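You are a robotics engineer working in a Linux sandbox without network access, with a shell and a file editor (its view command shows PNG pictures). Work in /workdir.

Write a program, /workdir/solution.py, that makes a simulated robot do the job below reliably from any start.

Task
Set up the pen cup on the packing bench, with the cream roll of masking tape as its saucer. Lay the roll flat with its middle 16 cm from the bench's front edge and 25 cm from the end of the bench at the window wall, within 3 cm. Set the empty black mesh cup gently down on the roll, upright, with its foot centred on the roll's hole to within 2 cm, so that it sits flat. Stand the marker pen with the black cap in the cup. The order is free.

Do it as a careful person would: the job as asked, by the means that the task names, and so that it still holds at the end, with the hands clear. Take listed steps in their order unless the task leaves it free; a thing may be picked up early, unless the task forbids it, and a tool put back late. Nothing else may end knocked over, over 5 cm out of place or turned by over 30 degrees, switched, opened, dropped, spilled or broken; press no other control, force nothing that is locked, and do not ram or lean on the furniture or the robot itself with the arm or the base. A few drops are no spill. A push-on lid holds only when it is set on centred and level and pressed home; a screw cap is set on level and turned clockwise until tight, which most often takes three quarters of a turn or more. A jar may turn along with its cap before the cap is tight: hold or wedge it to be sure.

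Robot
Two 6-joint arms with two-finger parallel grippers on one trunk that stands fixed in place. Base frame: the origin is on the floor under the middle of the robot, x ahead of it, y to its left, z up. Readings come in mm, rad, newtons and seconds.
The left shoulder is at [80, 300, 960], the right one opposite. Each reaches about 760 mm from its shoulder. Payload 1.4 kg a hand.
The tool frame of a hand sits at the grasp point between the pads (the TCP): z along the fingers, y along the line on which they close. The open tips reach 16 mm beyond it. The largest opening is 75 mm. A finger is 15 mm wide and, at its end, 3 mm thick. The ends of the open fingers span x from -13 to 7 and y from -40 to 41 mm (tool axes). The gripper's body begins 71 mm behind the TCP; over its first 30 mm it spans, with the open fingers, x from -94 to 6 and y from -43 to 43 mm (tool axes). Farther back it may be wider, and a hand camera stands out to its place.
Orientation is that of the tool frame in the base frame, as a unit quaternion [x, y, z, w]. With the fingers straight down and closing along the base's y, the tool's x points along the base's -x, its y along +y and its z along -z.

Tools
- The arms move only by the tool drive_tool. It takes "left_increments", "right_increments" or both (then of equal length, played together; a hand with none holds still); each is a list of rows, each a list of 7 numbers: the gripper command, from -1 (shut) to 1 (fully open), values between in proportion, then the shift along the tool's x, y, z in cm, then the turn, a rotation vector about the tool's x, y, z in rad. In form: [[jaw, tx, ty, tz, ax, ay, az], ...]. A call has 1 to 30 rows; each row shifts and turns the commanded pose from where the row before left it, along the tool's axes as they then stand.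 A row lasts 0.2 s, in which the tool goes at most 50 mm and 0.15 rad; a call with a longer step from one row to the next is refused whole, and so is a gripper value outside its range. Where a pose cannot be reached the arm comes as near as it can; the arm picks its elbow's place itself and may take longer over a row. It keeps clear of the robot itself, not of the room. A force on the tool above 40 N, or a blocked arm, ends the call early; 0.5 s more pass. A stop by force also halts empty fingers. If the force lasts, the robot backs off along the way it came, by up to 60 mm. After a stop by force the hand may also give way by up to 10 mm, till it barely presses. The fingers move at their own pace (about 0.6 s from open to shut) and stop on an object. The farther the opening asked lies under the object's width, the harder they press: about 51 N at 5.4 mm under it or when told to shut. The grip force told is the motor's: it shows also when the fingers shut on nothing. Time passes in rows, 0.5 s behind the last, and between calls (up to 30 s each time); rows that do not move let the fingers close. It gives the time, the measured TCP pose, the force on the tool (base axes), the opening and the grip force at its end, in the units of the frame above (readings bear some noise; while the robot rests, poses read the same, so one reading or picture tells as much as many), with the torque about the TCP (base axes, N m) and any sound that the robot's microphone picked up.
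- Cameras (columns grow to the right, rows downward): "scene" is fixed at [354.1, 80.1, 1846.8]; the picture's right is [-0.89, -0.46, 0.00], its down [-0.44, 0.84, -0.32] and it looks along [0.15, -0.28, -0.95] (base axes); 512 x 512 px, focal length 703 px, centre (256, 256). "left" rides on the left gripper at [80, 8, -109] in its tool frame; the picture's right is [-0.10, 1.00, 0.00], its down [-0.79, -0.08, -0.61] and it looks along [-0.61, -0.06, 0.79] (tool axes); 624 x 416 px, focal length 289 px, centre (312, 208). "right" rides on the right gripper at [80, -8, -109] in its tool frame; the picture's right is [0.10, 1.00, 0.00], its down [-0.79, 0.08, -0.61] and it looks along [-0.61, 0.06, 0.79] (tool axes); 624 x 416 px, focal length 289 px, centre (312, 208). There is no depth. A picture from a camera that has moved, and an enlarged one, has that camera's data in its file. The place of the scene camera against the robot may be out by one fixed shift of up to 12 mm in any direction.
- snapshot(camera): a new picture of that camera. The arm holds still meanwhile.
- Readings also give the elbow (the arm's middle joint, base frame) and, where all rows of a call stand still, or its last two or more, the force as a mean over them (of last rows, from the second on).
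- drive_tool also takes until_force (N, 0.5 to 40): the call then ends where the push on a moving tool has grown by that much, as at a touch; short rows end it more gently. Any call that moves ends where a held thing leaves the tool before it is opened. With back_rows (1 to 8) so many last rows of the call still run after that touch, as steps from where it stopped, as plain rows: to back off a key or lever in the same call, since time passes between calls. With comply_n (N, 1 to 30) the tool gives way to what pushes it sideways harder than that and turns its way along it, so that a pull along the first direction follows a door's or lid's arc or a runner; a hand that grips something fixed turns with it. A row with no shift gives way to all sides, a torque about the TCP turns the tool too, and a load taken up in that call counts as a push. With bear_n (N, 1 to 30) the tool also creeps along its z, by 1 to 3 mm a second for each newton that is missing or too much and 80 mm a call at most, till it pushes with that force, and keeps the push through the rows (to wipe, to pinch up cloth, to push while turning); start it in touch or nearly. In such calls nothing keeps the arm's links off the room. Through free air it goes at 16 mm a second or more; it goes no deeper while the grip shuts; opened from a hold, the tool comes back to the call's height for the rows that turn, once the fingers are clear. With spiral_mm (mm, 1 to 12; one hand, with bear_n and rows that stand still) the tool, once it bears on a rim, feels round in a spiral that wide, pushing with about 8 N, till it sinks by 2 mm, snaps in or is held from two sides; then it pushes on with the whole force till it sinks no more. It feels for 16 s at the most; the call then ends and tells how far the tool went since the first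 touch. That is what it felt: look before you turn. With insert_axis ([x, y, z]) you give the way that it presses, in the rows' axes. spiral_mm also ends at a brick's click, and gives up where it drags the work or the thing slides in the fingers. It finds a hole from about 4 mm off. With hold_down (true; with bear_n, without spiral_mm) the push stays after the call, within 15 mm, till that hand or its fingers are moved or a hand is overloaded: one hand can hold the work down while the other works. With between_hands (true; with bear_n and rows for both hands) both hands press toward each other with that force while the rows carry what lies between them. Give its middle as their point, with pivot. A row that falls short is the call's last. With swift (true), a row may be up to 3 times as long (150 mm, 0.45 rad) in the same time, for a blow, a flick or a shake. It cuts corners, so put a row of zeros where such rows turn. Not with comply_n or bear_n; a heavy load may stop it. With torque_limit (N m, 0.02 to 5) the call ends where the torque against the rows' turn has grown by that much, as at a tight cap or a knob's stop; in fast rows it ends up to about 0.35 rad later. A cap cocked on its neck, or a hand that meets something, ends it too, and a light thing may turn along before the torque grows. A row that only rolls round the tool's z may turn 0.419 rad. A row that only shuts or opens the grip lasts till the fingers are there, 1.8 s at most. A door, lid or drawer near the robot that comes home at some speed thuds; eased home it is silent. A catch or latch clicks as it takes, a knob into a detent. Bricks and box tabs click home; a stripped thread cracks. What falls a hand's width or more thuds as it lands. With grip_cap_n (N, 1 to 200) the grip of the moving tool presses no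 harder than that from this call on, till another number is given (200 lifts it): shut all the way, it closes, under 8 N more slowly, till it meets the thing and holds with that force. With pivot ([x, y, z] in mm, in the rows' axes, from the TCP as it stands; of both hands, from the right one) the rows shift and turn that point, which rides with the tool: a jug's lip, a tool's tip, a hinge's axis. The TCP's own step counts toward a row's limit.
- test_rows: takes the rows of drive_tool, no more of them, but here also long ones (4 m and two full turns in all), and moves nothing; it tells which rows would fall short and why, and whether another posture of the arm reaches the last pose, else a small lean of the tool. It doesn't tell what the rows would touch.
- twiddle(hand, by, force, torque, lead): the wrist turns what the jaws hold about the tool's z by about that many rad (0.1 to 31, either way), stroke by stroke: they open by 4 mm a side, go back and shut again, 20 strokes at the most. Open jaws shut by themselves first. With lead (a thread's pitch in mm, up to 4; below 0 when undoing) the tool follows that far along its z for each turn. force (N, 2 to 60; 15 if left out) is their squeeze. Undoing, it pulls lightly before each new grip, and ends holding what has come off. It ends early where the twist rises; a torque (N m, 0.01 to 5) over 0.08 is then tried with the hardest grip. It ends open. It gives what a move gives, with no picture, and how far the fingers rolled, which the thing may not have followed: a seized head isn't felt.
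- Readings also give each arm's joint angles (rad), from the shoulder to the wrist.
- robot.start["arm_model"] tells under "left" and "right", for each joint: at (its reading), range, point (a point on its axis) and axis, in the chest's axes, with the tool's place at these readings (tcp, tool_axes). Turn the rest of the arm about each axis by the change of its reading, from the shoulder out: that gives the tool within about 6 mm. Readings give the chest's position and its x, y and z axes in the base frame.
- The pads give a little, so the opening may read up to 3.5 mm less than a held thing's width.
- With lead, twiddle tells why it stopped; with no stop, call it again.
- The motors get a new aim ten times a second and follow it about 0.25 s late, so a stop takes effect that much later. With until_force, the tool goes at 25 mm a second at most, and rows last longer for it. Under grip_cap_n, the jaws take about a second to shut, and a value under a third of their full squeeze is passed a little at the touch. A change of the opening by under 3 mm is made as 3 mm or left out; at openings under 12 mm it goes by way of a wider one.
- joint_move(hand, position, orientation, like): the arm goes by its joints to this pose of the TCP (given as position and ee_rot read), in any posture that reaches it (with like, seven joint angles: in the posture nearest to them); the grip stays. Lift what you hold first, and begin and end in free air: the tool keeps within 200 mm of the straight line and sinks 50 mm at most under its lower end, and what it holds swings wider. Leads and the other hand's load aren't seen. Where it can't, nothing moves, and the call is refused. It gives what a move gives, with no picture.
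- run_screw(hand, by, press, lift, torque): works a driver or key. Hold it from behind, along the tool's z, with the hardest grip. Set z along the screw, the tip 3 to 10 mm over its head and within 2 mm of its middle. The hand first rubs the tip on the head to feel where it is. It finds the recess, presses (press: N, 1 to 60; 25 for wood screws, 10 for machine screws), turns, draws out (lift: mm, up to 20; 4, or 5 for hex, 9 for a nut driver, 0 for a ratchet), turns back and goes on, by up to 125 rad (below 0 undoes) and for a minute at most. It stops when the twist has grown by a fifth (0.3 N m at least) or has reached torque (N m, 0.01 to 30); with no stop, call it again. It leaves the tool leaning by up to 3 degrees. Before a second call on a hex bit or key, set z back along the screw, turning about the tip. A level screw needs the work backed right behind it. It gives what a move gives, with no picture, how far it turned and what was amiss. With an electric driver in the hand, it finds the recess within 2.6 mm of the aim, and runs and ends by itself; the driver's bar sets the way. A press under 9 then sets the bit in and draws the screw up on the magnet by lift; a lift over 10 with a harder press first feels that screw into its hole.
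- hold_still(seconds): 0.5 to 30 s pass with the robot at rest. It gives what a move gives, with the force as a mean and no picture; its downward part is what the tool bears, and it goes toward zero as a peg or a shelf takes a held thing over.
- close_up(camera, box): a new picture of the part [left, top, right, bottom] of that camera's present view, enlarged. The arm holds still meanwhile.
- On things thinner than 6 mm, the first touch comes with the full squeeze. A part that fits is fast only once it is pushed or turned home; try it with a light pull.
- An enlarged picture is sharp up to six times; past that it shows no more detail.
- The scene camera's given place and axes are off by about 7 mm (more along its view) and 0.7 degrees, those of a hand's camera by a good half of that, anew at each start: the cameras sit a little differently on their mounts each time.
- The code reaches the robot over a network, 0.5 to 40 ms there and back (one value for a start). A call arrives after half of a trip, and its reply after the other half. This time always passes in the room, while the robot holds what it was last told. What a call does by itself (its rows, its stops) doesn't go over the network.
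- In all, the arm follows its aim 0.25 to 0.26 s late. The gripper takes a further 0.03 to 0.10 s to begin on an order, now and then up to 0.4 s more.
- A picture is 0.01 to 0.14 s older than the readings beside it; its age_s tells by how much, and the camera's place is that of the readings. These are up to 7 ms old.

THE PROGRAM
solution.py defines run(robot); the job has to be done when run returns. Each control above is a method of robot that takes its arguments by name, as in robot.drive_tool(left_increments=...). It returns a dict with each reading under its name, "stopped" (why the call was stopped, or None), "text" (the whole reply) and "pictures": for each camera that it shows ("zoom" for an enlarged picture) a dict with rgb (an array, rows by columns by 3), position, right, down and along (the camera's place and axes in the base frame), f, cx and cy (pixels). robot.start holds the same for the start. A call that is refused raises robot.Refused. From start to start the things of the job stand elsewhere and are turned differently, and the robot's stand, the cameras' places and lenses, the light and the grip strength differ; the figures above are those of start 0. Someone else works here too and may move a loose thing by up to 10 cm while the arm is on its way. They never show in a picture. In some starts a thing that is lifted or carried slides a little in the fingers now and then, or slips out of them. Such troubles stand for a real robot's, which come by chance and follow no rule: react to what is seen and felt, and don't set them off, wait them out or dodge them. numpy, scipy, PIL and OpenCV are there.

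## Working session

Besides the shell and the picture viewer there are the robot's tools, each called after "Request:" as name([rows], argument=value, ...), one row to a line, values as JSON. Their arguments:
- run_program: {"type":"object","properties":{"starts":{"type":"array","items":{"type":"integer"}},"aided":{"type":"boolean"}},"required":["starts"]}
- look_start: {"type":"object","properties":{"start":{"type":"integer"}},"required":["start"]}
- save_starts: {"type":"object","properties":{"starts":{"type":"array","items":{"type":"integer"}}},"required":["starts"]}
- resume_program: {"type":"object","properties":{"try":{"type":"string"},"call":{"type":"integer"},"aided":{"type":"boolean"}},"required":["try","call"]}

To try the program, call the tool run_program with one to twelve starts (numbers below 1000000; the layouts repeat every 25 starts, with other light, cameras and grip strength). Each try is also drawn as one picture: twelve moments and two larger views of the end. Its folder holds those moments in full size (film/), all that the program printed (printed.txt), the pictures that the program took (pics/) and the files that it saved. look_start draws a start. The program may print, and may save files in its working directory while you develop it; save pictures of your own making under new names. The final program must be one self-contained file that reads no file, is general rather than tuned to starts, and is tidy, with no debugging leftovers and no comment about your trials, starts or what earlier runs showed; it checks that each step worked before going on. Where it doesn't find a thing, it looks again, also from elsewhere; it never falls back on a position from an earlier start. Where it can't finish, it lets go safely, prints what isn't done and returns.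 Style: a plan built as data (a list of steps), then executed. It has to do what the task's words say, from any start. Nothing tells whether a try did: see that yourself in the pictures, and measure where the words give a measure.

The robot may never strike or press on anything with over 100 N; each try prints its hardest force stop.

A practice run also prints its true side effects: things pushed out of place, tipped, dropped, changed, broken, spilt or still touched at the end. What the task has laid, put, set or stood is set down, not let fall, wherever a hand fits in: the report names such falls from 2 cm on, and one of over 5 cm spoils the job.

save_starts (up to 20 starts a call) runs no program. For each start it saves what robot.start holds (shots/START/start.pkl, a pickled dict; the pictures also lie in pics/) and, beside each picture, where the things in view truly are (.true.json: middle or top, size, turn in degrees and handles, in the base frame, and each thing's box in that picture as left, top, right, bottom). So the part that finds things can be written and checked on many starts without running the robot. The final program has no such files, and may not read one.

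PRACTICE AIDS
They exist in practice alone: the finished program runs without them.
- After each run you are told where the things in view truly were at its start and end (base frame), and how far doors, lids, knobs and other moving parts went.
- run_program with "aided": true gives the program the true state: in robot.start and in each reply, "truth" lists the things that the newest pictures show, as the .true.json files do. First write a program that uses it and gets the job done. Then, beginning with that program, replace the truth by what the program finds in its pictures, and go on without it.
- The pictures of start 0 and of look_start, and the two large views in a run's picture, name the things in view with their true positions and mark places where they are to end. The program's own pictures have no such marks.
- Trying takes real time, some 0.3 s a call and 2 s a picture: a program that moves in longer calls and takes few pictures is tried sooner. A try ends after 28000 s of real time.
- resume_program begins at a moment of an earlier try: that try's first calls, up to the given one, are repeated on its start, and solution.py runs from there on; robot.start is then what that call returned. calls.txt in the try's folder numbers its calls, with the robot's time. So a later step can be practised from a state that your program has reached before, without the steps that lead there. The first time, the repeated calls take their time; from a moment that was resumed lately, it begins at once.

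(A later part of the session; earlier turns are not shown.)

```bash
cd /workdir && cat src/2_hand.py
```

```text
# ---------------------------------------------------------------- the arms

UPPER_ARM, FOREARM, ELBOW_BEND, WRIST_LINK = 264.0, 252.1, 0.24, 74.0
WRIST = np.array([-44.0, 0.0, -166.5])
FULL_OPENING = 75.0
FINGER_TIP = np.array([[6, 0, 16], [6, 3, 16], [-6, 0, 16], [-6, 3, 16]], float)
FINGER_BLADE = np.array([[6, 7, -11], [-22, 6, -2], [6, 14, -27], [-40, 12, -25], [6, 21, -42], [6, 25, -58],
                         [6, 0, -58], [-60, 18, -45], [-60, 0, -45], [-90, 22, -60], [-90, 0, -60]], float)
PALM = np.array([[x, y, z] for x in (8, -44, -94) for y in (-48, 0, 48) for z in (-62, -92)], float)
HOUSING = np.array([[x, y, z] for x, y in ((-10, 0), (-44, 34), (-44, -34), (-78, 0)) for z in (-125, -165, -205)]
                   + [[-135, 0, -165], [-135, 0, -205]], float)
CAMERA = np.array([[x, y, z] for x in (74, 108) for y in (-23, 23) for z in (-100, -136)] + [[35, 0, -128]], float)


@dataclass
class Pose:
    """The place and the axes (columns) of a tool, or of many."""
    at: np.ndarray
    axes: np.ndarray

    def __getitem__(self, index):
        return Pose(self.at[index], self.axes[index])

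    def moved(self, shift):
        return Pose(self.at + shift, self.axes)

    def carry(self, points):
        """Points given in the tool's frame, in the base frame."""
        return self.at[..., None, :] + points @ np.swapaxes(self.axes, -1, -2)

    @property
    def heading(self):
        """The level direction in which the fingers lean, or would if they were raised."""
        return unit(np.cross(self.axes[..., 1], UP))


def tilted(heading, tilt):
    """The tool's axes with the fingers raised by tilt from straight down towards a level heading."""
    across = np.cross(UP, heading)
    fingers = np.sin(tilt) * heading - np.cos(tilt) * UP
    return np.c_[np.cross(across, fingers), across, fingers]


def turning(stages, share):
    """The axes at these shares of an even turn through the stages."""
    return Slerp(np.linspace(0, 1, len(stages)), Rotation.from_matrix(stages))(share).as_matrix()


def both_fingers(points, opening):
    points = points + [0, opening / 2, 0]
    return points, points * [1, -1, 1]


def finger_edges(opening):
    """The fingers' outline as the hand's camera sees it: points, tangents and inward directions."""
    strokes = (((6, 0.6, 14.4), (6, 1.9, 14.4), 3, (0, 0, -1)), ((6, 2.8, 12.4), (6, 7.2, -12.1), 10, (0, -1, 0)),
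               ((6, 7.2, -12.1), (6, 20, -42.7), 10, (0, -1, 0)), ((-8, -0.3, 12.3), (-40, 1, -25.7), 12, (0, 1, 0)))
    points = np.concatenate([np.linspace(a, b, n) for a, b, n, _ in strokes])
    tangents = np.concatenate([np.tile(unit(np.subtract(b, a)), (n, 1)) for a, b, n, _ in strokes])
    inward = np.concatenate([np.tile(way, (n, 1)) for _, _, n, way in strokes])
    return (np.concatenate(both_fingers(points, opening)), np.concatenate(both_fingers(tangents, 0)),
            np.concatenate(both_fingers(inward, 0)))


class Hand:
    """One arm. Its poses are told in the scene camera's frame; aim and read are in the robot's own."""

    def __init__(self, robot, name):
        self.robot, self.name = robot, name
        self.side = 1 if name == "left" else -1
        self.base = np.array(robot.start["chest position"]) + [60, 300 * self.side, 0]
        self.bias, self.twist, self.matched = np.zeros(3), np.eye(3), False
        self.mounts, self.wood = [], None
        self.jaw, self.load, self.parked = 1.0, None, False
        self.note(robot.start)
        self.aim = self.read
        self.make_view(robot.start["pictures"][name])

    def note(self, reply):
        self.read = Pose(np.array(reply[self.name + "_position"], float),
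                         Rotation.from_quat(reply[self.name + "_ee_rot"]).as_matrix())
        self.opening = reply[self.name + "_opening"]
        self.elbow = np.array(reply[self.name + "_elbow"], float)

    @property
    def pose(self):
        return Pose(self.read.at - self.bias, self.read.axes @ self.twist)

    @property
    def aimed(self):
        return Pose(self.aim.at - self.bias, self.aim.axes @ self.twist)

    def as_read(self, pose):
        return Pose(pose.at + self.bias, pose.axes @ self.twist.T)

    def outward(self, point):
        return unit(level(point - self.base))

    def joint_slack(self, read):
        """How far poses keep from the arm's limits, in mm of reach or hundredths of a rad."""
        wrist = read.at + read.axes @ WRIST - self.base
        out = unit(level(wrist))
        x, z = read.axes[..., 0], read.axes[..., 2]
        swing = np.arcsin(np.clip(np.sum(z * np.cross(UP, out), -1), -1, 1))
        pitch = np.arctan2(np.sum(z * out, -1), z[..., 2]) % (2 * np.pi)
        unrolled = np.cos(pitch)[..., None] * out - np.sin(pitch)[..., None] * UP
        roll = np.arctan2(np.sum(x * np.cross(z, unrolled), -1), np.sum(x * unrolled, -1))
        ahead = np.sum(wrist * out, -1) - 20 - WRIST_LINK * np.sin(pitch)
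        above = wrist[..., 2] - WRIST_LINK * np.cos(pitch)
        stretch = np.hypot(ahead, above)
        fold = np.arccos(np.clip((stretch ** 2 - UPPER_ARM ** 2 - FOREARM ** 2) / (2 * UPPER_ARM * FOREARM), -1, 1))
        shoulder = np.arctan2(ahead, above) - np.arctan2(FOREARM * np.sin(fold), UPPER_ARM + FOREARM * np.cos(fold))
        angles = np.min([1.536 - np.abs(pitch - shoulder - fold - ELBOW_BEND), 1.536 - np.abs(swing),
                         2.059 - np.abs(roll), 2.7 - fold, shoulder + 0.75], 0)
        return np.minimum(UPPER_ARM + FOREARM - stretch, 100 * angles)

    def slack(self, pose):
        return self.joint_slack(self.as_read(pose))

    # -- moving

    def play(self, rows):
        reply = self.robot.drive_tool(**{self.name + "_increments": np.array(rows, float).tolist()})
        self.note(reply)
        self.parked = False
        if reply["stopped"]:
            self.aim = self.read
            raise Trouble(f"the {self.name} hand was stopped: {reply['stopped']}")

    def drive(self, aims, pace):
        """Leads the aim through these poses (as read), easing in and out, at most pace mm a row."""
        places = np.array([self.aim.at, *aims.at])
        turns = Rotation.from_matrix([self.aim.axes, *aims.axes])
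        effort = np.maximum(np.linalg.norm(np.diff(places, axis=0), axis=1) / pace,
                            (turns[1:] * turns[:-1].inv()).magnitude() / 0.11)
        clock = np.r_[0, np.cumsum(effort + 1e-6)]
        count = int(np.ceil(clock[-1])) + (2 if clock[-1] > 1.5 else 0)
        speeds = np.minimum(1, np.minimum(np.arange(1, count + 1), np.arange(count, 0, -1)) / 3)
        times = np.minimum(np.cumsum(speeds) / speeds.sum(), 1) * clock[-1]
        steps = Pose(np.transpose([np.interp(times, clock, column) for column in places.T]),
                     Slerp(clock, turns)(times).as_matrix())
        least = min(1.0, self.joint_slack(self.aim) - 0.1)
        for _ in range(30):
            beyond = self.joint_slack(steps) < least
            steps.at[beyond] -= unit(steps.at[beyond] + steps.axes[beyond] @ WRIST - self.base)
        if beyond.any():
            raise Trouble(f"the {self.name} arm can't reach that far")
        for first in range(0, count, 30):
            rows = []
            for k in range(first, min(count, first + 30)):
                back = self.aim.axes.T
                rows.append([self.jaw, *(back @ (steps.at[k] - self.aim.at) / 10), *rotvec_of(back @ steps.axes[k])])
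                self.aim = steps[k]
            self.play(rows)

    def follow(self, path, pace=30.0):
        self.drive(self.as_read(path), pace)

    def nudge(self, shift, swing=np.zeros(3), pace=8.0):
        self.drive(Pose(np.array([self.aim.at + shift]), np.array([turn(swing) @ self.aim.axes])), pace)

    def reach(self, pose, within=2.0, pace=10.0, tries=5):
        """Goes straight to a near pose, and trims the aim until the soft joints have really got there."""
        for attempt in range(tries):
            miss, swing = pose.at - self.pose.at, rotvec_of(pose.axes @ self.pose.axes.T)
            if norm(miss) < within and norm(swing) < 0.012 * within:
                return
            if attempt and norm(self.aim.at - self.read.at) > 24:
                break
            self.nudge(miss, swing, pace)
        if norm(pose.at - self.pose.at) > within + 7:
            raise Trouble(f"the {self.name} hand doesn't get where it is sent")

    def sink(self, pose, beyond):
        """Comes down on a pose in short steps, and at most so far beyond it. Tells how far above the pose
        something held it up, or None."""
        sunk, lost = 0.0, []
        for _ in range(30):
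            miss = pose.at - self.pose.at
            left = beyond - miss[2]
            if left < 0.7:
                return None
            step = float(np.clip(-miss[2] - 9, 3.5, 12)) if beyond else min(left, max(3.5, left - 6), 12)
            height = self.read.at[2]
            self.nudge(np.clip(0.6 * level(miss), -2, 2) - step * UP, pace=5.0)
            gone = height - self.read.at[2]
            if sunk > 3:
                lost.append(step - gone)
            sunk += gone
            if max(sum(lost[-2:]), sum(lost[-3:])) > 4.8 or self.read.at[2] - self.aim.at[2] > 24:
                self.nudge(4 * UP)
                return self.pose.at[2] - pose.at[2]
        raise Trouble(f"the {self.name} hand doesn't come down")

    def set_jaw(self, opening):
        self.jaw = 2 * opening / FULL_OPENING - 1
        self.play([[self.jaw, 0, 0, 0, 0, 0, 0]] * 2)

    # -- what it is made of and what it holds

    def hull(self, opening=None):
        """Points of the hand in the tool's frame: the finger tips, and all the rest."""
        opening = self.opening if opening is None else opening
        return (np.concatenate(both_fingers(FINGER_TIP, opening)),
                np.concatenate([*both_fingers(FINGER_BLADE, opening), PALM, HOUSING, CAMERA]))

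    def hold(self, thing):
        pose = self.pose
        self.load = Thing(thing.shape, pose.axes.T @ (thing.middle - pose.at), pose.axes.T @ thing.axis)

    @property
    def held(self):
        pose = self.pose
        return Thing(self.load.shape, pose.at + pose.axes @ self.load.middle, pose.axes @ self.load.axis)

    def hide_from(self, view):
        """Masks this arm in the scene camera's view."""
        pose = self.pose
        margin = (6 if self.matched else 25) * view.scale(pose.at)
        fingers = np.concatenate(both_fingers(np.r_[FINGER_TIP, FINGER_BLADE], self.opening))
        for part in (fingers, np.r_[PALM, HOUSING], CAMERA):
            view.hide(pose.carry(part), margin)
        wrist = pose.carry(WRIST[None])[0]
        view.hide([wrist, wrist - WRIST_LINK * pose.axes[:, 2], self.elbow - self.bias], margin + 40 * view.scale(wrist))

    # -- its camera

    def look(self):
        return self.make_view(self.robot.snapshot(camera=self.name)["pictures"][self.name])

    def make_view(self, picture):
        view = View(picture, self.wood)
        self.wood = view.wood
        if len(self.mounts) < 5 and self.opening > 30 and self.load is None:
            self.find_mount(view)
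        mount = np.median(self.mounts, 0) if self.mounts else np.zeros(3)
        pose, back = self.pose, self.read.axes.T
        view.eye = pose.at + pose.axes @ (back @ (view.eye - self.read.at) - mount)
        view.axes = pose.axes @ back @ view.axes
        for finger in both_fingers(np.r_[FINGER_TIP, FINGER_BLADE], self.opening):
            view.hide(pose.carry(finger))
        view.hide(pose.carry(np.r_[PALM, [[6, -45, -52], [6, 45, -52]]]))
        return view

    def find_mount(self, view):
        """Measures how the camera sits, from where its picture shows the open fingers."""
        points, tangents, inward = finger_edges(self.opening)
        points, tangents, inward = self.read.carry(points), tangents @ self.read.axes.T, inward @ self.read.axes.T
        cues = np.full(len(points), DARK)
        shifts = RANDOM.normal(size=(5000, 3)) * 4.5
        maps = cv2.GaussianBlur(view.cues[DARK], (0, 0), 1.5)[None]
        shift = shifts[view.contrast(points + shifts[:, None], tangents, inward, cues, maps, 3).argmax()]
        for reach in (6, 4, 3, 2, 2):
            _, offset, weight, slope = view.pull(points + shift, tangents, inward, cues, reach)
            shift = shift + robust_step(slope, offset, weight, np.eye(3) / 30, shift, 1.0)
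        if np.mean(weight * (np.abs(offset) < 1.2)) > 0.72:
            self.mounts.append(self.read.axes.T @ shift)

    def match(self, seen, known):
        """Corrects this arm's frame so that a thing seen by its camera falls where it is known to be."""
        pose = self.pose
        lying = abs(known.axis[2]) < 0.5
        swing = swing_onto(*(level(thing.axis) if lying else thing.axis for thing in (seen, known)))
        self.bias = self.bias + pose.at + swing @ (seen.middle - pose.at) - known.middle
        self.twist = self.read.axes.T @ swing @ pose.axes
        self.matched = True
```

```bash
cd /workdir && cat src/3_bench.py
```

```text
# ---------------------------------------------------------------- the bench and the room over it

CELL, CLUTTER_HEIGHT, WALL_GAP = 5.0, 75.0, 115.0


def find_corner(view):
    """The front corner of the bench at the window wall, and the directions (back, along) away from it."""
    wood = ((view.warm > -0.17) & (view.light > -0.7)).astype(np.uint8)
    wood = cv2.morphologyEx(wood, cv2.MORPH_OPEN, np.ones((5, 5), np.uint8))
    contours = cv2.findContours(wood, cv2.RETR_EXTERNAL, cv2.CHAIN_APPROX_NONE)[0]
    if not contours:
        return None
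    pixels = max(contours, key=cv2.contourArea)[:, 0].astype(float)
    pixels = pixels[view.shows(pixels)]
    points = view.on_plane(pixels, BENCH_TOP)
    points = points[np.linalg.norm(points - view.eye, axis=1) < 1800]
    if len(points) < 100:
        return None
    best = None
    for yaw in np.radians(np.arange(-20, 20.1, 0.2)):
        ways = turn(yaw * UP)[:, :2].T
        depth = points @ ways.T
        edges = np.percentile(depth, 2, axis=0)
        on_edge = np.abs(depth - edges - 1) < 2.5
        if best is None or on_edge.sum() > best[0].sum():
            best = on_edge, depth, ways
    on_edge, depth, ways = best
    corner = BENCH_TOP * UP
    for k, way in enumerate(ways):
        if on_edge[:, k].sum() < 25 or np.ptp(depth[on_edge[:, k], 1 - k]) < 70:
            return None
        edge = np.median(depth[on_edge[:, k], k]) - 0.5 / view.scale(points.mean(0))
        # From outside an edge, the wood ends at the lower side of the slab.
        outside = max(0.0, edge - view.eye @ way)
        corner = corner + way * (edge + outside * SLAB / (view.eye[2] - BENCH_TOP))
    return corner, ways


class Bench:
    """The bench's corner, the things of the job, and a map of whatever else stands about."""

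    def __init__(self, corner, ways):
        self.corner, self.ways = corner, ways
        self.things = {}
        cells = np.stack(np.meshgrid(np.arange(130), np.arange(150), indexing="ij"), -1)
        self.cells = corner + (cells + 0.5) * CELL @ ways
        self.free = np.full(self.cells.shape[:2], 1000.0)
        self.bare = np.zeros(self.cells.shape[:2])

    def spot(self, back, along):
        return self.corner + np.array([back, along]) @ self.ways

    def local(self, points):
        return (points - self.corner) @ self.ways.T

    def map_clutter(self, view):
        """Marks what is neither wood, nor flat white paper, nor a thing of the job."""
        seen = view.shows(view.project(self.cells))
        for thing in self.things.values():
            view.hide(thing.skin(), 4)
        pixels = view.project(self.cells)
        warm, light = view.warm[view.index(pixels)], view.light[view.index(pixels)]
        other = view.shows(pixels) & ((warm < -0.3) | (light < -0.6))
        paper = cv2.dilate((other & (light > 0.3)).astype(np.uint8), np.ones((3, 3), np.uint8)) > 0
        standing = cv2.morphologyEx((other & ~paper).astype(np.uint8), cv2.MORPH_OPEN, np.ones((3, 3), np.uint8))
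        self.free = cv2.distanceTransform(1 - standing, cv2.DIST_L2, 5) * CELL
        bare = np.pad((seen & ~paper & (standing == 0)).astype(np.uint8), 1)
        self.bare = cv2.distanceTransform(bare, cv2.DIST_L2, 5)[1:-1, 1:-1] * CELL

    @staticmethod
    def gap(points, thing):
        """The level distance of points from a thing."""
        half = level(thing.axis) * thing.shape.length / 2
        offset = level(points - thing.middle)
        share = np.clip(offset @ half / max(half @ half, 1e-6), -1, 1)
        return np.linalg.norm(offset - share[..., None] * half, axis=-1) - thing.shape.radius

    def lack(self, points, margin, without=(), floor=None):
        """How much higher each set of points would have to be to clear everything by the margin; floor is
        the margin over the bare bench where it is another."""
        local = self.local(points)
        need = np.where(local.min(-1) > -margin, BENCH_TOP + (margin if floor is None else floor), 0.0)
        cell = np.clip((local / CELL).astype(int), 0, np.array(self.free.shape) - 1)
        crowded = (self.free[cell[..., 0], cell[..., 1]] < margin) & (local.min(-1) > 0)
        need = np.where(crowded, BENCH_TOP + CLUTTER_HEIGHT + margin, need)
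        for shape, thing in self.things.items():
            if shape not in without:
                need = np.where(self.gap(points, thing) < margin, np.maximum(need, thing.top + margin), need)
        need = np.where(local[..., 1] < -WALL_GAP, 2000.0, need)
        return (need - points[..., 2]).max(-1)

    def lack_of(self, hand, pose, margin):
        """The same for a hand with its load."""
        points = np.concatenate([*hand.hull(), *([hand.load.skin()] if hand.load else [])])
        return self.lack(pose.carry(points), margin, [hand.load.shape] if hand.load else [])

    def crowding(self, points, without=(), floor=None):
        """A cost for each set of points that grows as it comes close to something; infinite if it touches."""
        return sum(np.where(self.lack(points, margin, without, floor) > 0, cost, 0.0)
                   for margin, cost in ((3, np.inf), (8, 25), (14, 10), (22, 4)))

    def free_spots(self, shape, room):
        """Places with this much bare bench round them, away from the other things and from the roll's place."""
        spots = self.cells[::4, ::4][self.bare[::4, ::4] > room]
        clear = np.linalg.norm(spots - self.spot(FROM_FRONT, FROM_END), axis=1) > ROLL.radius + room
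        for other, thing in self.things.items():
            if other is not shape:
                clear &= self.gap(spots, thing) > room
        return spots[clear]

    def route(self, hand, end, margin):
        """A path to a pose that keeps the hand and its load clear, low where it can, and in reach; None if
        there is none."""
        start, share = hand.aimed, np.linspace(0, 1, 25)
        out = hand.outward((start.at + end.at) / 2)
        aside = np.cross(UP, out)
        bends = [a * out + b * aside + c * UP for a in (0, -60, -120, 60) for b in (0, -80, 80) for c in (0, -30)]
        turns = [turning([start.axes, end.axes], share ** timing) for timing in (1.0, 0.5, 2.0)]
        turns.append(turning([start.axes, tilted(out, 0.6), end.axes], share))
        least, best = min(2.0, hand.slack(start) - 0.1), (np.inf, None)
        for bend in bends:
            places = start.at + np.outer(share, end.at - start.at) + np.outer(np.sin(np.pi * share), bend)
            run = np.r_[0, np.cumsum(np.linalg.norm(np.diff(level(places), axis=0), axis=1) + 2)]
            for rank, axes in enumerate(turns):
                lack = np.maximum(self.lack_of(hand, Pose(places, axes), margin), 0)
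                lift = (lack - 1.2 * np.abs(run[:, None] - run)).max(1)
                path = Pose(places + np.outer(lift, UP), axes)
                slack = hand.slack(path).min()
                cost = run[-1] + 4 * lift.max() + 60 * lift[[0, -1]].any() + 5 * max(0, 8 - slack) + 15 * rank
                if slack > least and cost < best[0]:
                    best = cost, Pose(np.array([*path.at, end.at]), np.array([*axes, end.axes]))
        return best[1]


# ---------------------------------------------------------------- ways to take a thing and to put it down

@dataclass
class Grasp:
    """A way to hold a thing, from which the tool's pose follows for any place of the thing."""
    tilt: float     # of the fingers from the thing's axis (roll, cup) or from straight down (pen)
    turn: float     # about the thing's axis
    side: int       # which wall, or towards which end of the pen the camera stands
    offset: float = 0.0  # of the grip on the pen from its middle

    def pose(self, thing):
        return self.on_pen(thing) if thing.shape is PEN else self.on_wall(thing)

    def on_wall(self, thing):
        """One finger inside and one outside, with the part that dips in centred on the wall's tangent."""
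        wall, depth = (46.5, 19.0) if thing.shape is ROLL else (37.5, 21.0 - 4 * self.tilt)
        ahead = turn(self.turn * thing.axis) @ swing_onto(UP, thing.axis)[:, 0]
        across = np.cross(thing.axis, ahead)
        sin, cos = np.sin(self.tilt), np.cos(self.tilt)
        fingers = sin * ahead - cos * thing.axis
        back = -depth * sin / cos
        front = 12 * cos + (depth - 12 * sin) * np.tan(np.radians(42) - self.tilt)
        corner = thing.along(thing.shape.length / 2 - depth) + self.side * wall * across - (back + front) / 2 * ahead
        axes = np.c_[np.cross(across, fingers), across, fingers]
        return Pose(corner - axes @ FINGER_TIP[0], axes)

    def on_pen(self, thing):
        """Across the barrel, with the finger tips just over the bench."""
        way = self.side * thing.axis
        across = unit(np.cross(-UP, way))
        frame = turn(self.turn * way) @ np.c_[way, across, np.cross(way, across)]
        depth = PEN.radius - 1.5 - PEN_OPENING / 2 * abs(np.sin(self.turn)) * 0.8
        lowest = 16 * np.cos(self.tilt) + 6 * abs(np.sin(self.tilt))
        at = thing.middle - (self.offset + 9 * np.sin(self.tilt)) * way + (depth - lowest) * frame[:, 2]
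        return Pose(at, frame @ turn([0, self.tilt, 0]))


PEN_OPENING, PEN_GRIP = 36.0, 44.0
OPENING = {ROLL: 50.0, CUP: 40.0, PEN: PEN_OPENING}
WIDTH = {ROLL: (13.0, 26.0), CUP: (1.2, 14.0), PEN: (11.0, 22.0)}
HOVER = 36.0


def grasps(shape, to_stand):
    """All ways to hold a thing, each with a cost. A pen that is to stand is held at an end, cap away if it can be."""
    if shape is PEN:
        return [(Grasp(np.radians(tilt), np.radians(roll), side, PEN_GRIP if to_stand else 0.0),
                 1.6 * abs(roll) + 0.3 * abs(tilt - 8) + to_stand * (1.2 * max(0, -tilt) + 35 * (side < 0)))
                for tilt in range(-14 if to_stand else -30, 31, 4) for roll in range(-16, 17, 4) for side in (1, -1)]
    best, steepest = (30, 46) if shape is ROLL else (38, 72)
    return [(Grasp(np.radians(tilt), np.radians(heading), side), 0.8 * abs(tilt - best) + (side < 0))
            for tilt in range(14, steepest + 1, 2) for heading in range(0, 360, 10) for side in (1, -1)]


def strain(hand, pose, lift):
    """A cost for each pose that the arm has to reach, also lifted: infinite if it can't, high if it hardly can."""
    slack = np.minimum(hand.slack(pose), hand.slack(pose.moved(lift * UP)) + 3)
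    askew = 1 - np.sum(pose.heading * hand.outward(pose.at), -1)
    return np.where(slack < 6, np.inf, 1.5 * np.maximum(0, 16 - slack) + 4 * askew)


@dataclass
class Placing:
    """How a held thing is to end: its point anchor at the spot and its direction up vertical (both given in
    the tool's frame), after coming down from so much higher."""
    anchor: np.ndarray
    up: np.ndarray
    spot: np.ndarray
    lift: float

    def best(self, bench, hand, shape, near=None):
        """The cheapest pose of the tool for it, and its cost."""
        axes = turn(np.outer(np.radians(np.arange(0, 360, 5)), UP)) @ swing_onto(self.up, UP)
        if near is not None:
            axes = (swing_onto(near.axes @ self.up, UP) @ near.axes)[None]
        poses = Pose(self.spot - axes @ self.anchor, axes)
        cost = strain(hand, poses, self.lift)
        if near is None and np.isfinite(cost).any():
            cost = cost + bench.crowding(poses.carry(hand.hull(OPENING[shape])[1]), {shape, CUP} if shape is PEN else {shape})
        return poses[cost.argmin()], cost.min()


def flat_on(spot):
    """Makes the placing that stands a held roll or cup, or lays a held pen, on a spot."""
    def placing(load, was_up):
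        if load.shape is PEN:
            up = unit(was_up - (was_up @ load.axis) * load.axis)
            return Placing(load.middle - PEN.radius * up, up, spot, HOVER)
        return Placing(load.along(-load.shape.length / 2), load.axis, spot, HOVER + 8)
    return placing


def into(cup):
    """Makes the placing that stands a held pen in the cup, leaning away enough to keep the camera off the bench."""
    def placing(load, _):
        down = np.sign(load.axis @ load.middle) * load.axis
        lean = np.radians(3) + max(0.0, -np.arcsin(down[2]))
        up = turn([0, lean, 0]) @ -down
        anchor = load.middle + (PEN.length - CUP.length) / 2 * down
        return Placing(anchor, up, cup.foot + (2 + CUP.length / 2 * np.cos(lean)) * UP, CUP.length + 22)
    return placing
```

```bash
cd /workdir && cat src/4_job.py
```

```text
# ---------------------------------------------------------------- the job

RESTS = {  # how each thing may have come to rest: range of its tilt, range of its height over the bench, samples
    ROLL: (((0, 0), (0, 0), 50000), ((4, 25), (0, 0), 250000)),
    CUP: (((0, 0), (0, 25), 50000), ((4, 35), (0, 8), 300000), ((90, 90), (0, 0), 300000)),
    PEN: (((90, 90), (0, 0), 900000), ((70, 110), (0, 25), 1500000)),
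}
LEVEL, ANY_WAY = (0.001, 0.001, 0.05), 0.05


class Job:
    def __init__(self, robot):
        self.robot = robot
        self.right, self.left = Hand(robot, "right"), Hand(robot, "left")
        self.hands = self.right, self.left
        self.bench = None
        self.scene_shift = np.zeros(3)
        self.wood = None
        self.pen_stands = False

    @property
    def things(self):
        return self.bench.things

    # -- looking

    def scene(self, box=None):
        """The scene camera's view, or a part of it enlarged, with the arms masked."""
        if box is None:
            picture = self.robot.snapshot(camera="scene")["pictures"]["scene"]
        else:
            picture = self.robot.close_up(camera="scene", box=box)["pictures"]["zoom"]
        view = View(picture, self.wood)
        view.eye = view.eye + self.scene_shift
        self.wood = self.wood or view.wood
        for hand in self.hands:
            hand.hide_from(view)
        return view

    def close_up(self, view, point, size=85.0):
        half = max(43, int(size * view.scale(point)))
        x, y = np.clip(view.project(point), half, [view.width - half, view.height - half]).astype(int).tolist()
        return self.scene([x - half, y - half, x + half, y + half])

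    def mask_cup(self, view, shape):
        if shape is ROLL and CUP in self.things:
            view.hide(self.things[CUP].skin(), 2)

    def seek_in_scene(self, view, shape):
        """Looks for a thing anywhere on the bench, and measures it in an enlarged picture."""
        self.mask_cup(view, shape)
        best = Thing(shape, np.zeros(3), UP)
        for tilts, lift, count in RESTS[shape]:
            swing = np.array(LEVEL if tilts[0] == tilts[1] else ANY_WAY)
            places = strewn(shape, self.bench.spot(250, 270), 330, tilts, count, lift)
            rough = view.search(shape, *places, shift=(10, 10, 6), swing=2 * swing)
            if rough.quality > 0.6 * shape.sure:
                close = self.close_up(view, rough.middle)
                self.mask_cup(close, shape)
                found = close.search_near(rough, (1.5, 1.5, 5), swing, 2000)
                if found.quality > best.quality + 0.08:
                    best = found
            if best.quality > shape.sure + 0.17:
                break
        return best if best.sure else None

    def seek_by_hand(self, shape):
        """Looks for a thing with the hands' cameras, from several places."""
        for hand, back, along in ((self.right, 130, 110), (self.right, 300, 130), (self.right, 200, 300),
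                                  (self.left, 110, 420), (self.left, 260, 330)):
            spot = self.bench.spot(back, along)
            out = hand.outward(spot)
            try:
                self.travel(hand, Pose(spot - 130 * out + 175 * UP, tilted(out, np.radians(32))), 40)
            except Trouble:
                continue
            view = hand.look()
            self.mask_cup(view, shape)
            self.park(hand)
            for tilts, lift, count in RESTS[shape]:
                found = view.search_near(view.search(shape, *strewn(shape, spot, 150, tilts, count // 2, lift)), 3.0)
                if found.quality > shape.sure + 0.1 and abs(found.top - BENCH_TOP) < 160:
                    return found
        return None

    def find_bench(self):
        found = find_corner(self.scene())
        for hand in self.hands:
            found = found or find_corner(hand.look())
        if found is None:
            raise Trouble("the bench's edges are not to be seen")
        self.bench = Bench(*found)
        view = self.scene()
        roll = self.seek_in_scene(view, ROLL)
        if roll and roll.tilt < 0.1:
            # The roll's known size tells how high the camera is over the bench.
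            self.scene_shift = (BENCH_TOP + ROLL.length / 2 - roll.middle[2]) * UP
            self.bench = Bench(*(find_corner(self.scene()) or found))

    def find_pen_in_cup(self, view):
        cup, count = self.things[CUP], 60000
        ends = [cup.along(height) + level(unit(level(RANDOM.normal(size=(count, 3)))) * 30
                                          * RANDOM.uniform(size=(count, 1)) ** 0.4) for height in (-45, 49)]
        rising = unit(ends[1] - ends[0])
        axes = rising * RANDOM.choice([-1, 1], (count, 1))
        pen = self.close_up(view, cup.middle, 100).search(PEN, ends[0] + rising * PEN.length / 2, axes, 3.0, 0.05)
        return pen if pen.quality > 0.4 else None

    def survey(self):
        """Takes the hands out of the way and finds everything anew."""
        for hand in self.hands:
            self.park(hand)
        if self.bench is None:
            self.find_bench()
        known, self.bench.things = self.things, {}
        self.pen_stands = False
        view = self.scene()
        try:
            for shape in (CUP, ROLL, PEN):
                found = self.seek_in_scene(view.copy(), shape)
                if shape is PEN and not (found and self.bench.gap(found.middle, self.things[CUP]) > 0):
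                    found = self.find_pen_in_cup(view)
                    self.pen_stands = found is not None
                found = found or self.seek_by_hand(shape)
                if found is None:
                    raise Trouble(f"the {shape.name} is not to be found")
                self.things[shape] = found
            for shape in (ROLL, CUP, PEN):
                self.settle(self.things[shape], view.eye)
        finally:
            self.bench.things = {**known, **self.things}
        self.bench.map_clutter(view)

    def settle(self, thing, eye=None):
        """Notes a thing's place. One that is all but level is level, and as high as what bears it: that is
        surer than its size in a picture, so it is moved to that height along the line from the eye."""
        axis, middle, roll = thing.axis, thing.middle, self.things[ROLL]
        if thing.tilt < 0.06 or abs(axis[2]) < 0.1:
            axis = UP if thing.tilt < 0.06 else unit(level(axis))
            on_roll = thing.shape is not ROLL and self.bench.gap(middle, roll) < -8
            rise = BENCH_TOP + on_roll * ROLL.length + half_height(thing.shape, axis) - middle[2]
            middle = middle + rise * (UP if eye is None else (eye - middle) / (eye - middle)[2])
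        self.things[thing.shape] = Thing(thing.shape, middle, axis)

    def recheck(self, shapes):
        """Checks in the scene camera, as far as the arms let it see, that things are where they were, and
        follows those that were moved. Tells which of them it saw."""
        view, saw = self.scene(), set()
        for hand in self.hands:
            if hand.load:
                view.hide(hand.held.skin(), 5)
        for shape in (shape for shape in (CUP, PEN, ROLL) if shape in shapes):
            if CUP in shapes:
                self.mask_cup(view, shape)
            known, swing = self.things[shape], 2 * np.array(LEVEL)
            fit = view.refine(known, (5, 5, 0.5), swing)
            if fit.quality < shape.sure + 0.15:
                tilts, lift = np.degrees([known.tilt] * 2), (0, 25 * (shape is CUP))
                places = strewn(shape, known.middle, 125, tilts, 200000 if shape is PEN else 30000, lift)
                other = view.search(shape, *places, shift=(10, 10, 2), swing=swing)
                if other.quality > max(shape.sure + 0.1, fit.quality + 0.2) and other.share > 0.4:
                    fit = other
            if fit.sure:
                saw.add(shape)
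                if norm(fit.middle - known.middle) > 6 or angle_between(fit.axis, known.axis) > 0.1:
                    print(f"the {shape.name} has been moved by {norm(fit.middle - known.middle):.0f} mm")
                    self.settle(fit, view.eye)
            elif fit.share > 0.7 and fit.quality < 0.6 * shape.sure:
                raise Trouble(f"the {shape.name} is no longer where it was")
        return saw

    def sight(self, hand, shape, spread):
        """Finds a resting thing in a hand's camera."""
        view, known = hand.look(), self.things[shape]
        self.mask_cup(view, shape)
        swing = (0.004, 0.004, 0.04) if shape is PEN else 0.03
        seen = view.search_near(known, (spread, spread, min(spread, 7.0)), swing)
        if not seen.sure:
            tilts, count = np.degrees([known.tilt] * 2), 600000 if shape is PEN else 60000
            rough = view.search(shape, *strewn(shape, known.middle, 120, tilts, count, (-8, 8)), swing=swing)
            seen = view.search_near(rough, 3.0, swing)
        if not seen.sure:
            raise Trouble(f"the {hand.name} hand doesn't see the {shape.name}")
        return seen

    def home_in(self, hand, shape, spread, trust):
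        """Ties the hand's frame to a thing if it is seen within trust of its known place. If not, the thing
        has been moved: it is followed, and False is told."""
        seen, known = self.sight(hand, shape, spread), self.things[shape]
        stays = norm(level(seen.middle - known.middle)) < trust and angle_between(seen.axis, known.axis) < 0.17
        if not stays:
            print(f"the {shape.name} has been moved by {norm(seen.middle - known.middle):.0f} mm")
            self.settle(seen)
        hand.match(seen, self.things[shape])
        return stays

    def check_load(self, hand):
        """Makes sure that the thing is still in the fingers, and measures how it sits there now."""
        shape = hand.load.shape
        if hand.opening < WIDTH[shape][0]:
            raise Trouble(f"the {shape.name} has slipped out of the fingers")
        view = hand.look()
        seen = view.search_near(hand.held, 2.5, 0.03, 6000)
        if seen.quality < 0.8 * shape.sure:
            seen = view.search_near(hand.held, 8.0, 0.15, 60000)
        if seen.quality >= 0.8 * shape.sure:
            hand.hold(seen)
        return view

    # -- moving about

    def travel(self, hand, end, margin, pace=32.0):
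        for share in (1.0, 0.75, 0.55):
            path = self.bench.route(hand, end, share * margin)
            if path:
                hand.follow(path, pace)
                return
        raise Trouble(f"there is no clear way for the {hand.name} hand")

    def raised(self, hand, pose, margin):
        """The pose, lifted as far as is needed to keep the hand and its load clear of everything."""
        return pose.moved(max(0.0, self.bench.lack_of(hand, pose, margin)) * UP)

    def park(self, hand):
        if hand.parked:
            return
        axes = tilted(np.array([1.0, 0, 0]), 0.5)
        rest = Pose(hand.base + [250, -10 * hand.side, 45] - hand.bias, axes @ hand.twist)
        if self.bench is None:
            risen = hand.pose.moved(max(0.0, BENCH_TOP + 125 - hand.pose.at[2]) * UP)
            hand.follow(Pose(np.array([risen.at, rest.at]), np.array([risen.axes, rest.axes])))
        else:
            self.travel(hand, rest, 28)
        if norm(hand.read.at - hand.aim.at) > 9:
            hand.aim = hand.read
        hand.parked = True

    # -- taking and putting

    def choose(self, shape, placing_for, hands, to_stand):
        """The cheapest hand and grasp with which the thing can be both taken and put."""
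        thing = self.things[shape]
        ways = grasps(shape, to_stand)
        each = [grasp.pose(thing) for grasp, _ in ways]
        poses = Pose(np.array([pose.at for pose in each]), np.array([pose.axes for pose in each]))
        best = np.inf, None, None
        for hand in hands:
            costs = np.array([cost for _, cost in ways]) + strain(hand, poses, HOVER + 6)
            able = np.flatnonzero(np.isfinite(costs))
            tips, rest = hand.hull(OPENING[shape])
            costs[able] += self.bench.crowding(poses[able].carry(rest), {shape}, 8.0)
            costs[able] += self.bench.crowding(poses[able].carry(tips), {shape}, -5.0)
            for k in np.argsort(costs):
                if costs[k] >= best[0]:
                    break
                back = poses.axes[k].T
                load = Thing(shape, back @ (thing.middle - poses.at[k]), back @ thing.axis)
                cost = costs[k] + placing_for(load, back @ UP).best(self.bench, hand, shape)[1]
                if cost < best[0]:
                    best = cost, hand, ways[k][0]
        return best[1:]

    def stand_off(self, hand, thing, pose, margin):
        """A pose short of a grasp, within reach, from which the camera shows the whole thing."""
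        out = hand.outward(pose.at)
        if thing.shape is PEN:
            shift, axes = 70 * UP - 20 * out - 10 * pose.heading, pose.axes
        else:
            back, up = (55, 65) if thing.shape is ROLL else (95, 42)
            shift = up * UP - back * pose.heading
            axes = tilted(pose.heading, min(angle_between(pose.axes[:, 2], -UP), np.radians(48)))
        offs = [self.raised(hand, Pose(pose.at + share * shift, turn(lean * np.cross(out, UP)) @ axes), margin)
                for lean in (0.0, 0.15, 0.3, 0.5) for share in (1.0, 0.75)]
        return next((off for off in offs if hand.slack(off) > 5), offs[-1])

    def approach(self, shape, placing_for, to_stand):
        """Brings a hand over a thing, by sight. Tells the hand and the pose for the grasp."""
        hands = self.hands if shape is PEN else (self.right,)
        for _ in range(4):
            hand, grasp = self.choose(shape, placing_for, hands, to_stand)
            if hand is None:
                hand, grasp = self.choose(shape, placing_for, self.hands, to_stand)
            if hand is None:
                raise Trouble(f"no hand can take the {shape.name} where it is")
            other = self.left if hand is self.right else self.right
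            self.park(other)
            if not hand.matched and other.matched:
                hand.bias = other.bias.copy()
            hand.set_jaw(OPENING[shape])
            thing, margin = self.things[shape], 26 if hand.matched else 38
            self.travel(hand, self.stand_off(hand, thing, grasp.pose(thing), margin), margin)
            saw = self.recheck(self.things)
            if self.things[shape] is not thing:
                continue
            if not self.home_in(hand, shape, 8.0 if hand.matched else 18.0, 20 if hand.matched and shape not in saw else 65):
                continue
            grasp = self.choose(shape, placing_for, (hand,), to_stand)[1]
            if grasp is None:
                continue
            pose = grasp.pose(thing)
            over = pose.moved(HOVER * (UP if shape is PEN else thing.axis))
            self.travel(hand, over, 12, 16.0)
            hand.reach(over, 4.0)
            if self.home_in(hand, shape, 4.0, 14):
                return hand, pose, over
        raise Trouble(f"the {shape.name} doesn't stay put")

    def take(self, shape, placing_for, to_stand=False):
        hand, pose, over = self.approach(shape, placing_for, to_stand)
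        thing = self.things[shape]
        hand.reach(Pose((pose.at + 3 * over.at) / 4, pose.axes), 2.0)
        if shape is PEN or thing.tilt < 0.1:
            short = hand.sink(pose, 0.0)
        else:
            hand.reach(pose)
            short = None
        if (short or 0) > 6:
            raise Trouble(f"the fingers met something over the {shape.name}")
        if not self.home_in(hand, shape, 2.5, 9):
            raise Trouble(f"the {shape.name} is not between the fingers")
        miss = pose.at - hand.pose.at
        if norm(level(miss)) > 2.5:
            hand.reach(Pose(hand.pose.at + level(miss), pose.axes), 2.0, tries=3)
        if short is None and miss[2] < -1.5:
            hand.sink(pose, 0.0)
        hand.set_jaw(0.0)
        low, high = WIDTH[shape]
        if not low < hand.opening < high:
            raise Trouble(f"the fingers missed the {shape.name}")
        hand.hold(thing)
        was_up = hand.pose.axes.T @ UP
        hand.reach(hand.pose.moved(22 * UP), 5.0, 6.0)
        self.check_load(hand)
        return hand, was_up

    def carry(self, hand, placing):
        """Brings the load low over its place."""
        pose, cost = placing.best(self.bench, hand, hand.load.shape)
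        if not np.isfinite(cost):
            raise Trouble(f"the {hand.load.shape.name} can't be put down as it is held")
        over = self.raised(hand, pose.moved(30 * UP), 20)
        self.travel(hand, over, 30, 16.0)
        hand.reach(over, 4.0)

    def lower(self, hand, placing):
        """Lowers the load until its place bears it."""
        shape = hand.load.shape
        pose, _ = placing.best(self.bench, hand, shape, near=hand.pose)
        hand.reach(Pose(level(pose.at) + max(hand.pose.at[2], pose.at[2] + 16) * UP, pose.axes), 2.0)
        short = hand.sink(pose, 12.0)
        if (short or 0) > 12:
            raise Trouble(f"the {shape.name} met something on its way down")

    def release(self, hand):
        """Opens the fingers and draws them off what they held."""
        thing = hand.held
        self.things[thing.shape], hand.load = thing, None
        if thing.shape is PEN and abs(thing.axis[2]) > 0.7:
            hand.set_jaw(60.0)
            hand.reach(hand.pose.moved(8 * UP - 75 * hand.pose.heading), 8.0)
        else:
            hand.set_jaw(hand.opening + 20)
            hand.reach(hand.pose.moved(HOVER * UP), 6.0, 6.0)

    def shift(self, shape, spot_of):
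        """Takes a thing and puts it down flat at the spot that spot_of tells."""
        hand, was_up = self.take(shape, lambda load, up: flat_on(spot_of())(load, up))
        others = set(self.things) - {shape}
        self.recheck(others)
        for _ in range(3):
            spot = spot_of()
            self.carry(hand, flat_on(spot)(hand.load, was_up))
            self.check_load(hand)
            self.recheck(others)
            if norm(spot_of() - spot) < 15:
                self.lower(hand, flat_on(spot_of())(hand.load, was_up))
                self.release(hand)
                return
        raise Trouble(f"the place for the {shape.name} doesn't stay put")

    def make_safe(self):
        """After trouble: puts down what a hand still holds, and draws the fingers clear."""
        for hand in self.hands:
            if hand.parked:
                continue
            try:
                if hand.load and hand.opening >= WIDTH[hand.load.shape][0]:
                    drop = hand.held.skin()[:, 2].min() - BENCH_TOP
                    hand.sink(hand.pose.moved(-drop * UP), 12.0)
                    self.release(hand)
                else:
                    if hand.load:
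                        self.things[hand.load.shape], hand.load = hand.held, None
                    hand.set_jaw(max(hand.opening, 30.0))
                    hand.reach(hand.pose.moved(HOVER * UP), 8.0, 6.0)
            except Trouble as trouble:
                hand.load = None
                print(trouble)

    # -- the steps

    def roll_spot(self):
        spot = self.bench.spot(FROM_FRONT, FROM_END)
        for shape in self.in_the_way():
            raise Trouble(f"the {shape.name} is in the roll's way")
        return spot

    def in_the_way(self):
        spot = self.bench.spot(FROM_FRONT, FROM_END)
        return [shape for shape in (PEN, CUP) if self.bench.gap(spot, self.things[shape]) < ROLL.radius + 4]

    def set_aside(self, shape):
        thing = self.things[shape]
        spots = self.bench.free_spots(shape, 75.0 if shape is PEN else 55.0)
        if not len(spots):
            raise Trouble(f"there is no room to put the {shape.name} aside")
        reach = np.linalg.norm(level(spots - self.right.base), axis=1)
        spot = spots[np.argmin(np.linalg.norm(spots - thing.middle, axis=1) + 3 * np.maximum(0, reach - 470))]
        self.shift(shape, lambda: spot)

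    def roll_lies(self):
        roll = self.things[ROLL]
        return roll.tilt < 0.07 and norm(level(roll.middle - self.bench.spot(FROM_FRONT, FROM_END))) < 18

    def lay_roll(self):
        roll = self.things[ROLL]
        covering = [shape for shape in (PEN, CUP) if self.bench.gap(roll.middle, self.things[shape]) < ROLL.radius - 8]
        blocking = [shape for shape in covering + self.in_the_way() if shape is CUP or not self.pen_stands]
        if blocking:
            self.set_aside(blocking[0])
        else:
            self.shift(ROLL, self.roll_spot)

    def cup_sits(self):
        cup = self.things[CUP]
        return cup.tilt < 0.07 and norm(cup.foot - self.things[ROLL].along(ROLL.length / 2)) < 10

    def set_cup(self):
        if not self.pen_stands and self.bench.gap(self.things[ROLL].middle, self.things[PEN]) < CUP.radius + 4:
            self.set_aside(PEN)
        else:
            self.shift(CUP, lambda: self.things[ROLL].along(ROLL.length / 2))

    def stand_pen(self):
        if self.choose(PEN, into(self.things[CUP]), self.hands, True)[0] is None:
            self.set_aside(PEN)
            return
        hand, _ = self.take(PEN, into(self.things[CUP]), to_stand=True)
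        self.recheck({CUP})
        placing = into(self.things[CUP])(hand.load, None)
        pose, cost = placing.best(self.bench, hand, PEN)
        if not np.isfinite(cost):
            raise Trouble("the pen can't be stood up as it is held")
        before = self.raised(hand, pose.moved(8 * UP - 100 * pose.heading), 18)
        self.travel(hand, before, 28, 14.0)
        self.check_load(hand)
        if not self.home_in(hand, CUP, 8.0, 28):
            raise Trouble("the cup is no longer on the roll")
        placing = into(self.things[CUP])(hand.load, None)
        pose, _ = placing.best(self.bench, hand, PEN, near=hand.pose)
        over = pose.moved((CUP.length + 18) * UP)
        hand.reach(Pose(level(hand.pose.at) + over.at[2] * UP, pose.axes), 5.0, 16.0)
        self.check_load(hand)
        pose, _ = into(self.things[CUP])(hand.load, None).best(self.bench, hand, PEN, near=hand.pose)
        hand.reach(pose.moved((CUP.length + 18) * UP), 3.0, 14.0)
        self.lower(hand, into(self.things[CUP])(hand.load, None))
        self.release(hand)


@dataclass
class Step:
    name: str
    done: Callable[[], bool]
    do: Callable[[], None]
    tries: int = 7


def run(robot):
    job = Job(robot)
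    plan = [
        Step("lay the roll at its place", job.roll_lies, job.lay_roll),
        Step("set the cup on the roll", job.cup_sits, job.set_cup),
        Step("stand the pen in the cup", lambda: job.pen_stands, job.stand_pen),
    ]
    left, blind = plan, 0
    while blind < 3:
        try:
            job.survey()
            left, blind = [step for step in plan if not step.done()], 0
            if not left or left[0].tries == 0:
                break
            left[0].tries -= 1
            print(left[0].name)
            left[0].do()
        except (Trouble, robot.Refused) as trouble:
            print(trouble)
            blind += 1
            job.make_safe()
    for step in left:
        print("not done:", step.name)
    if not left:
        print("all done")
```

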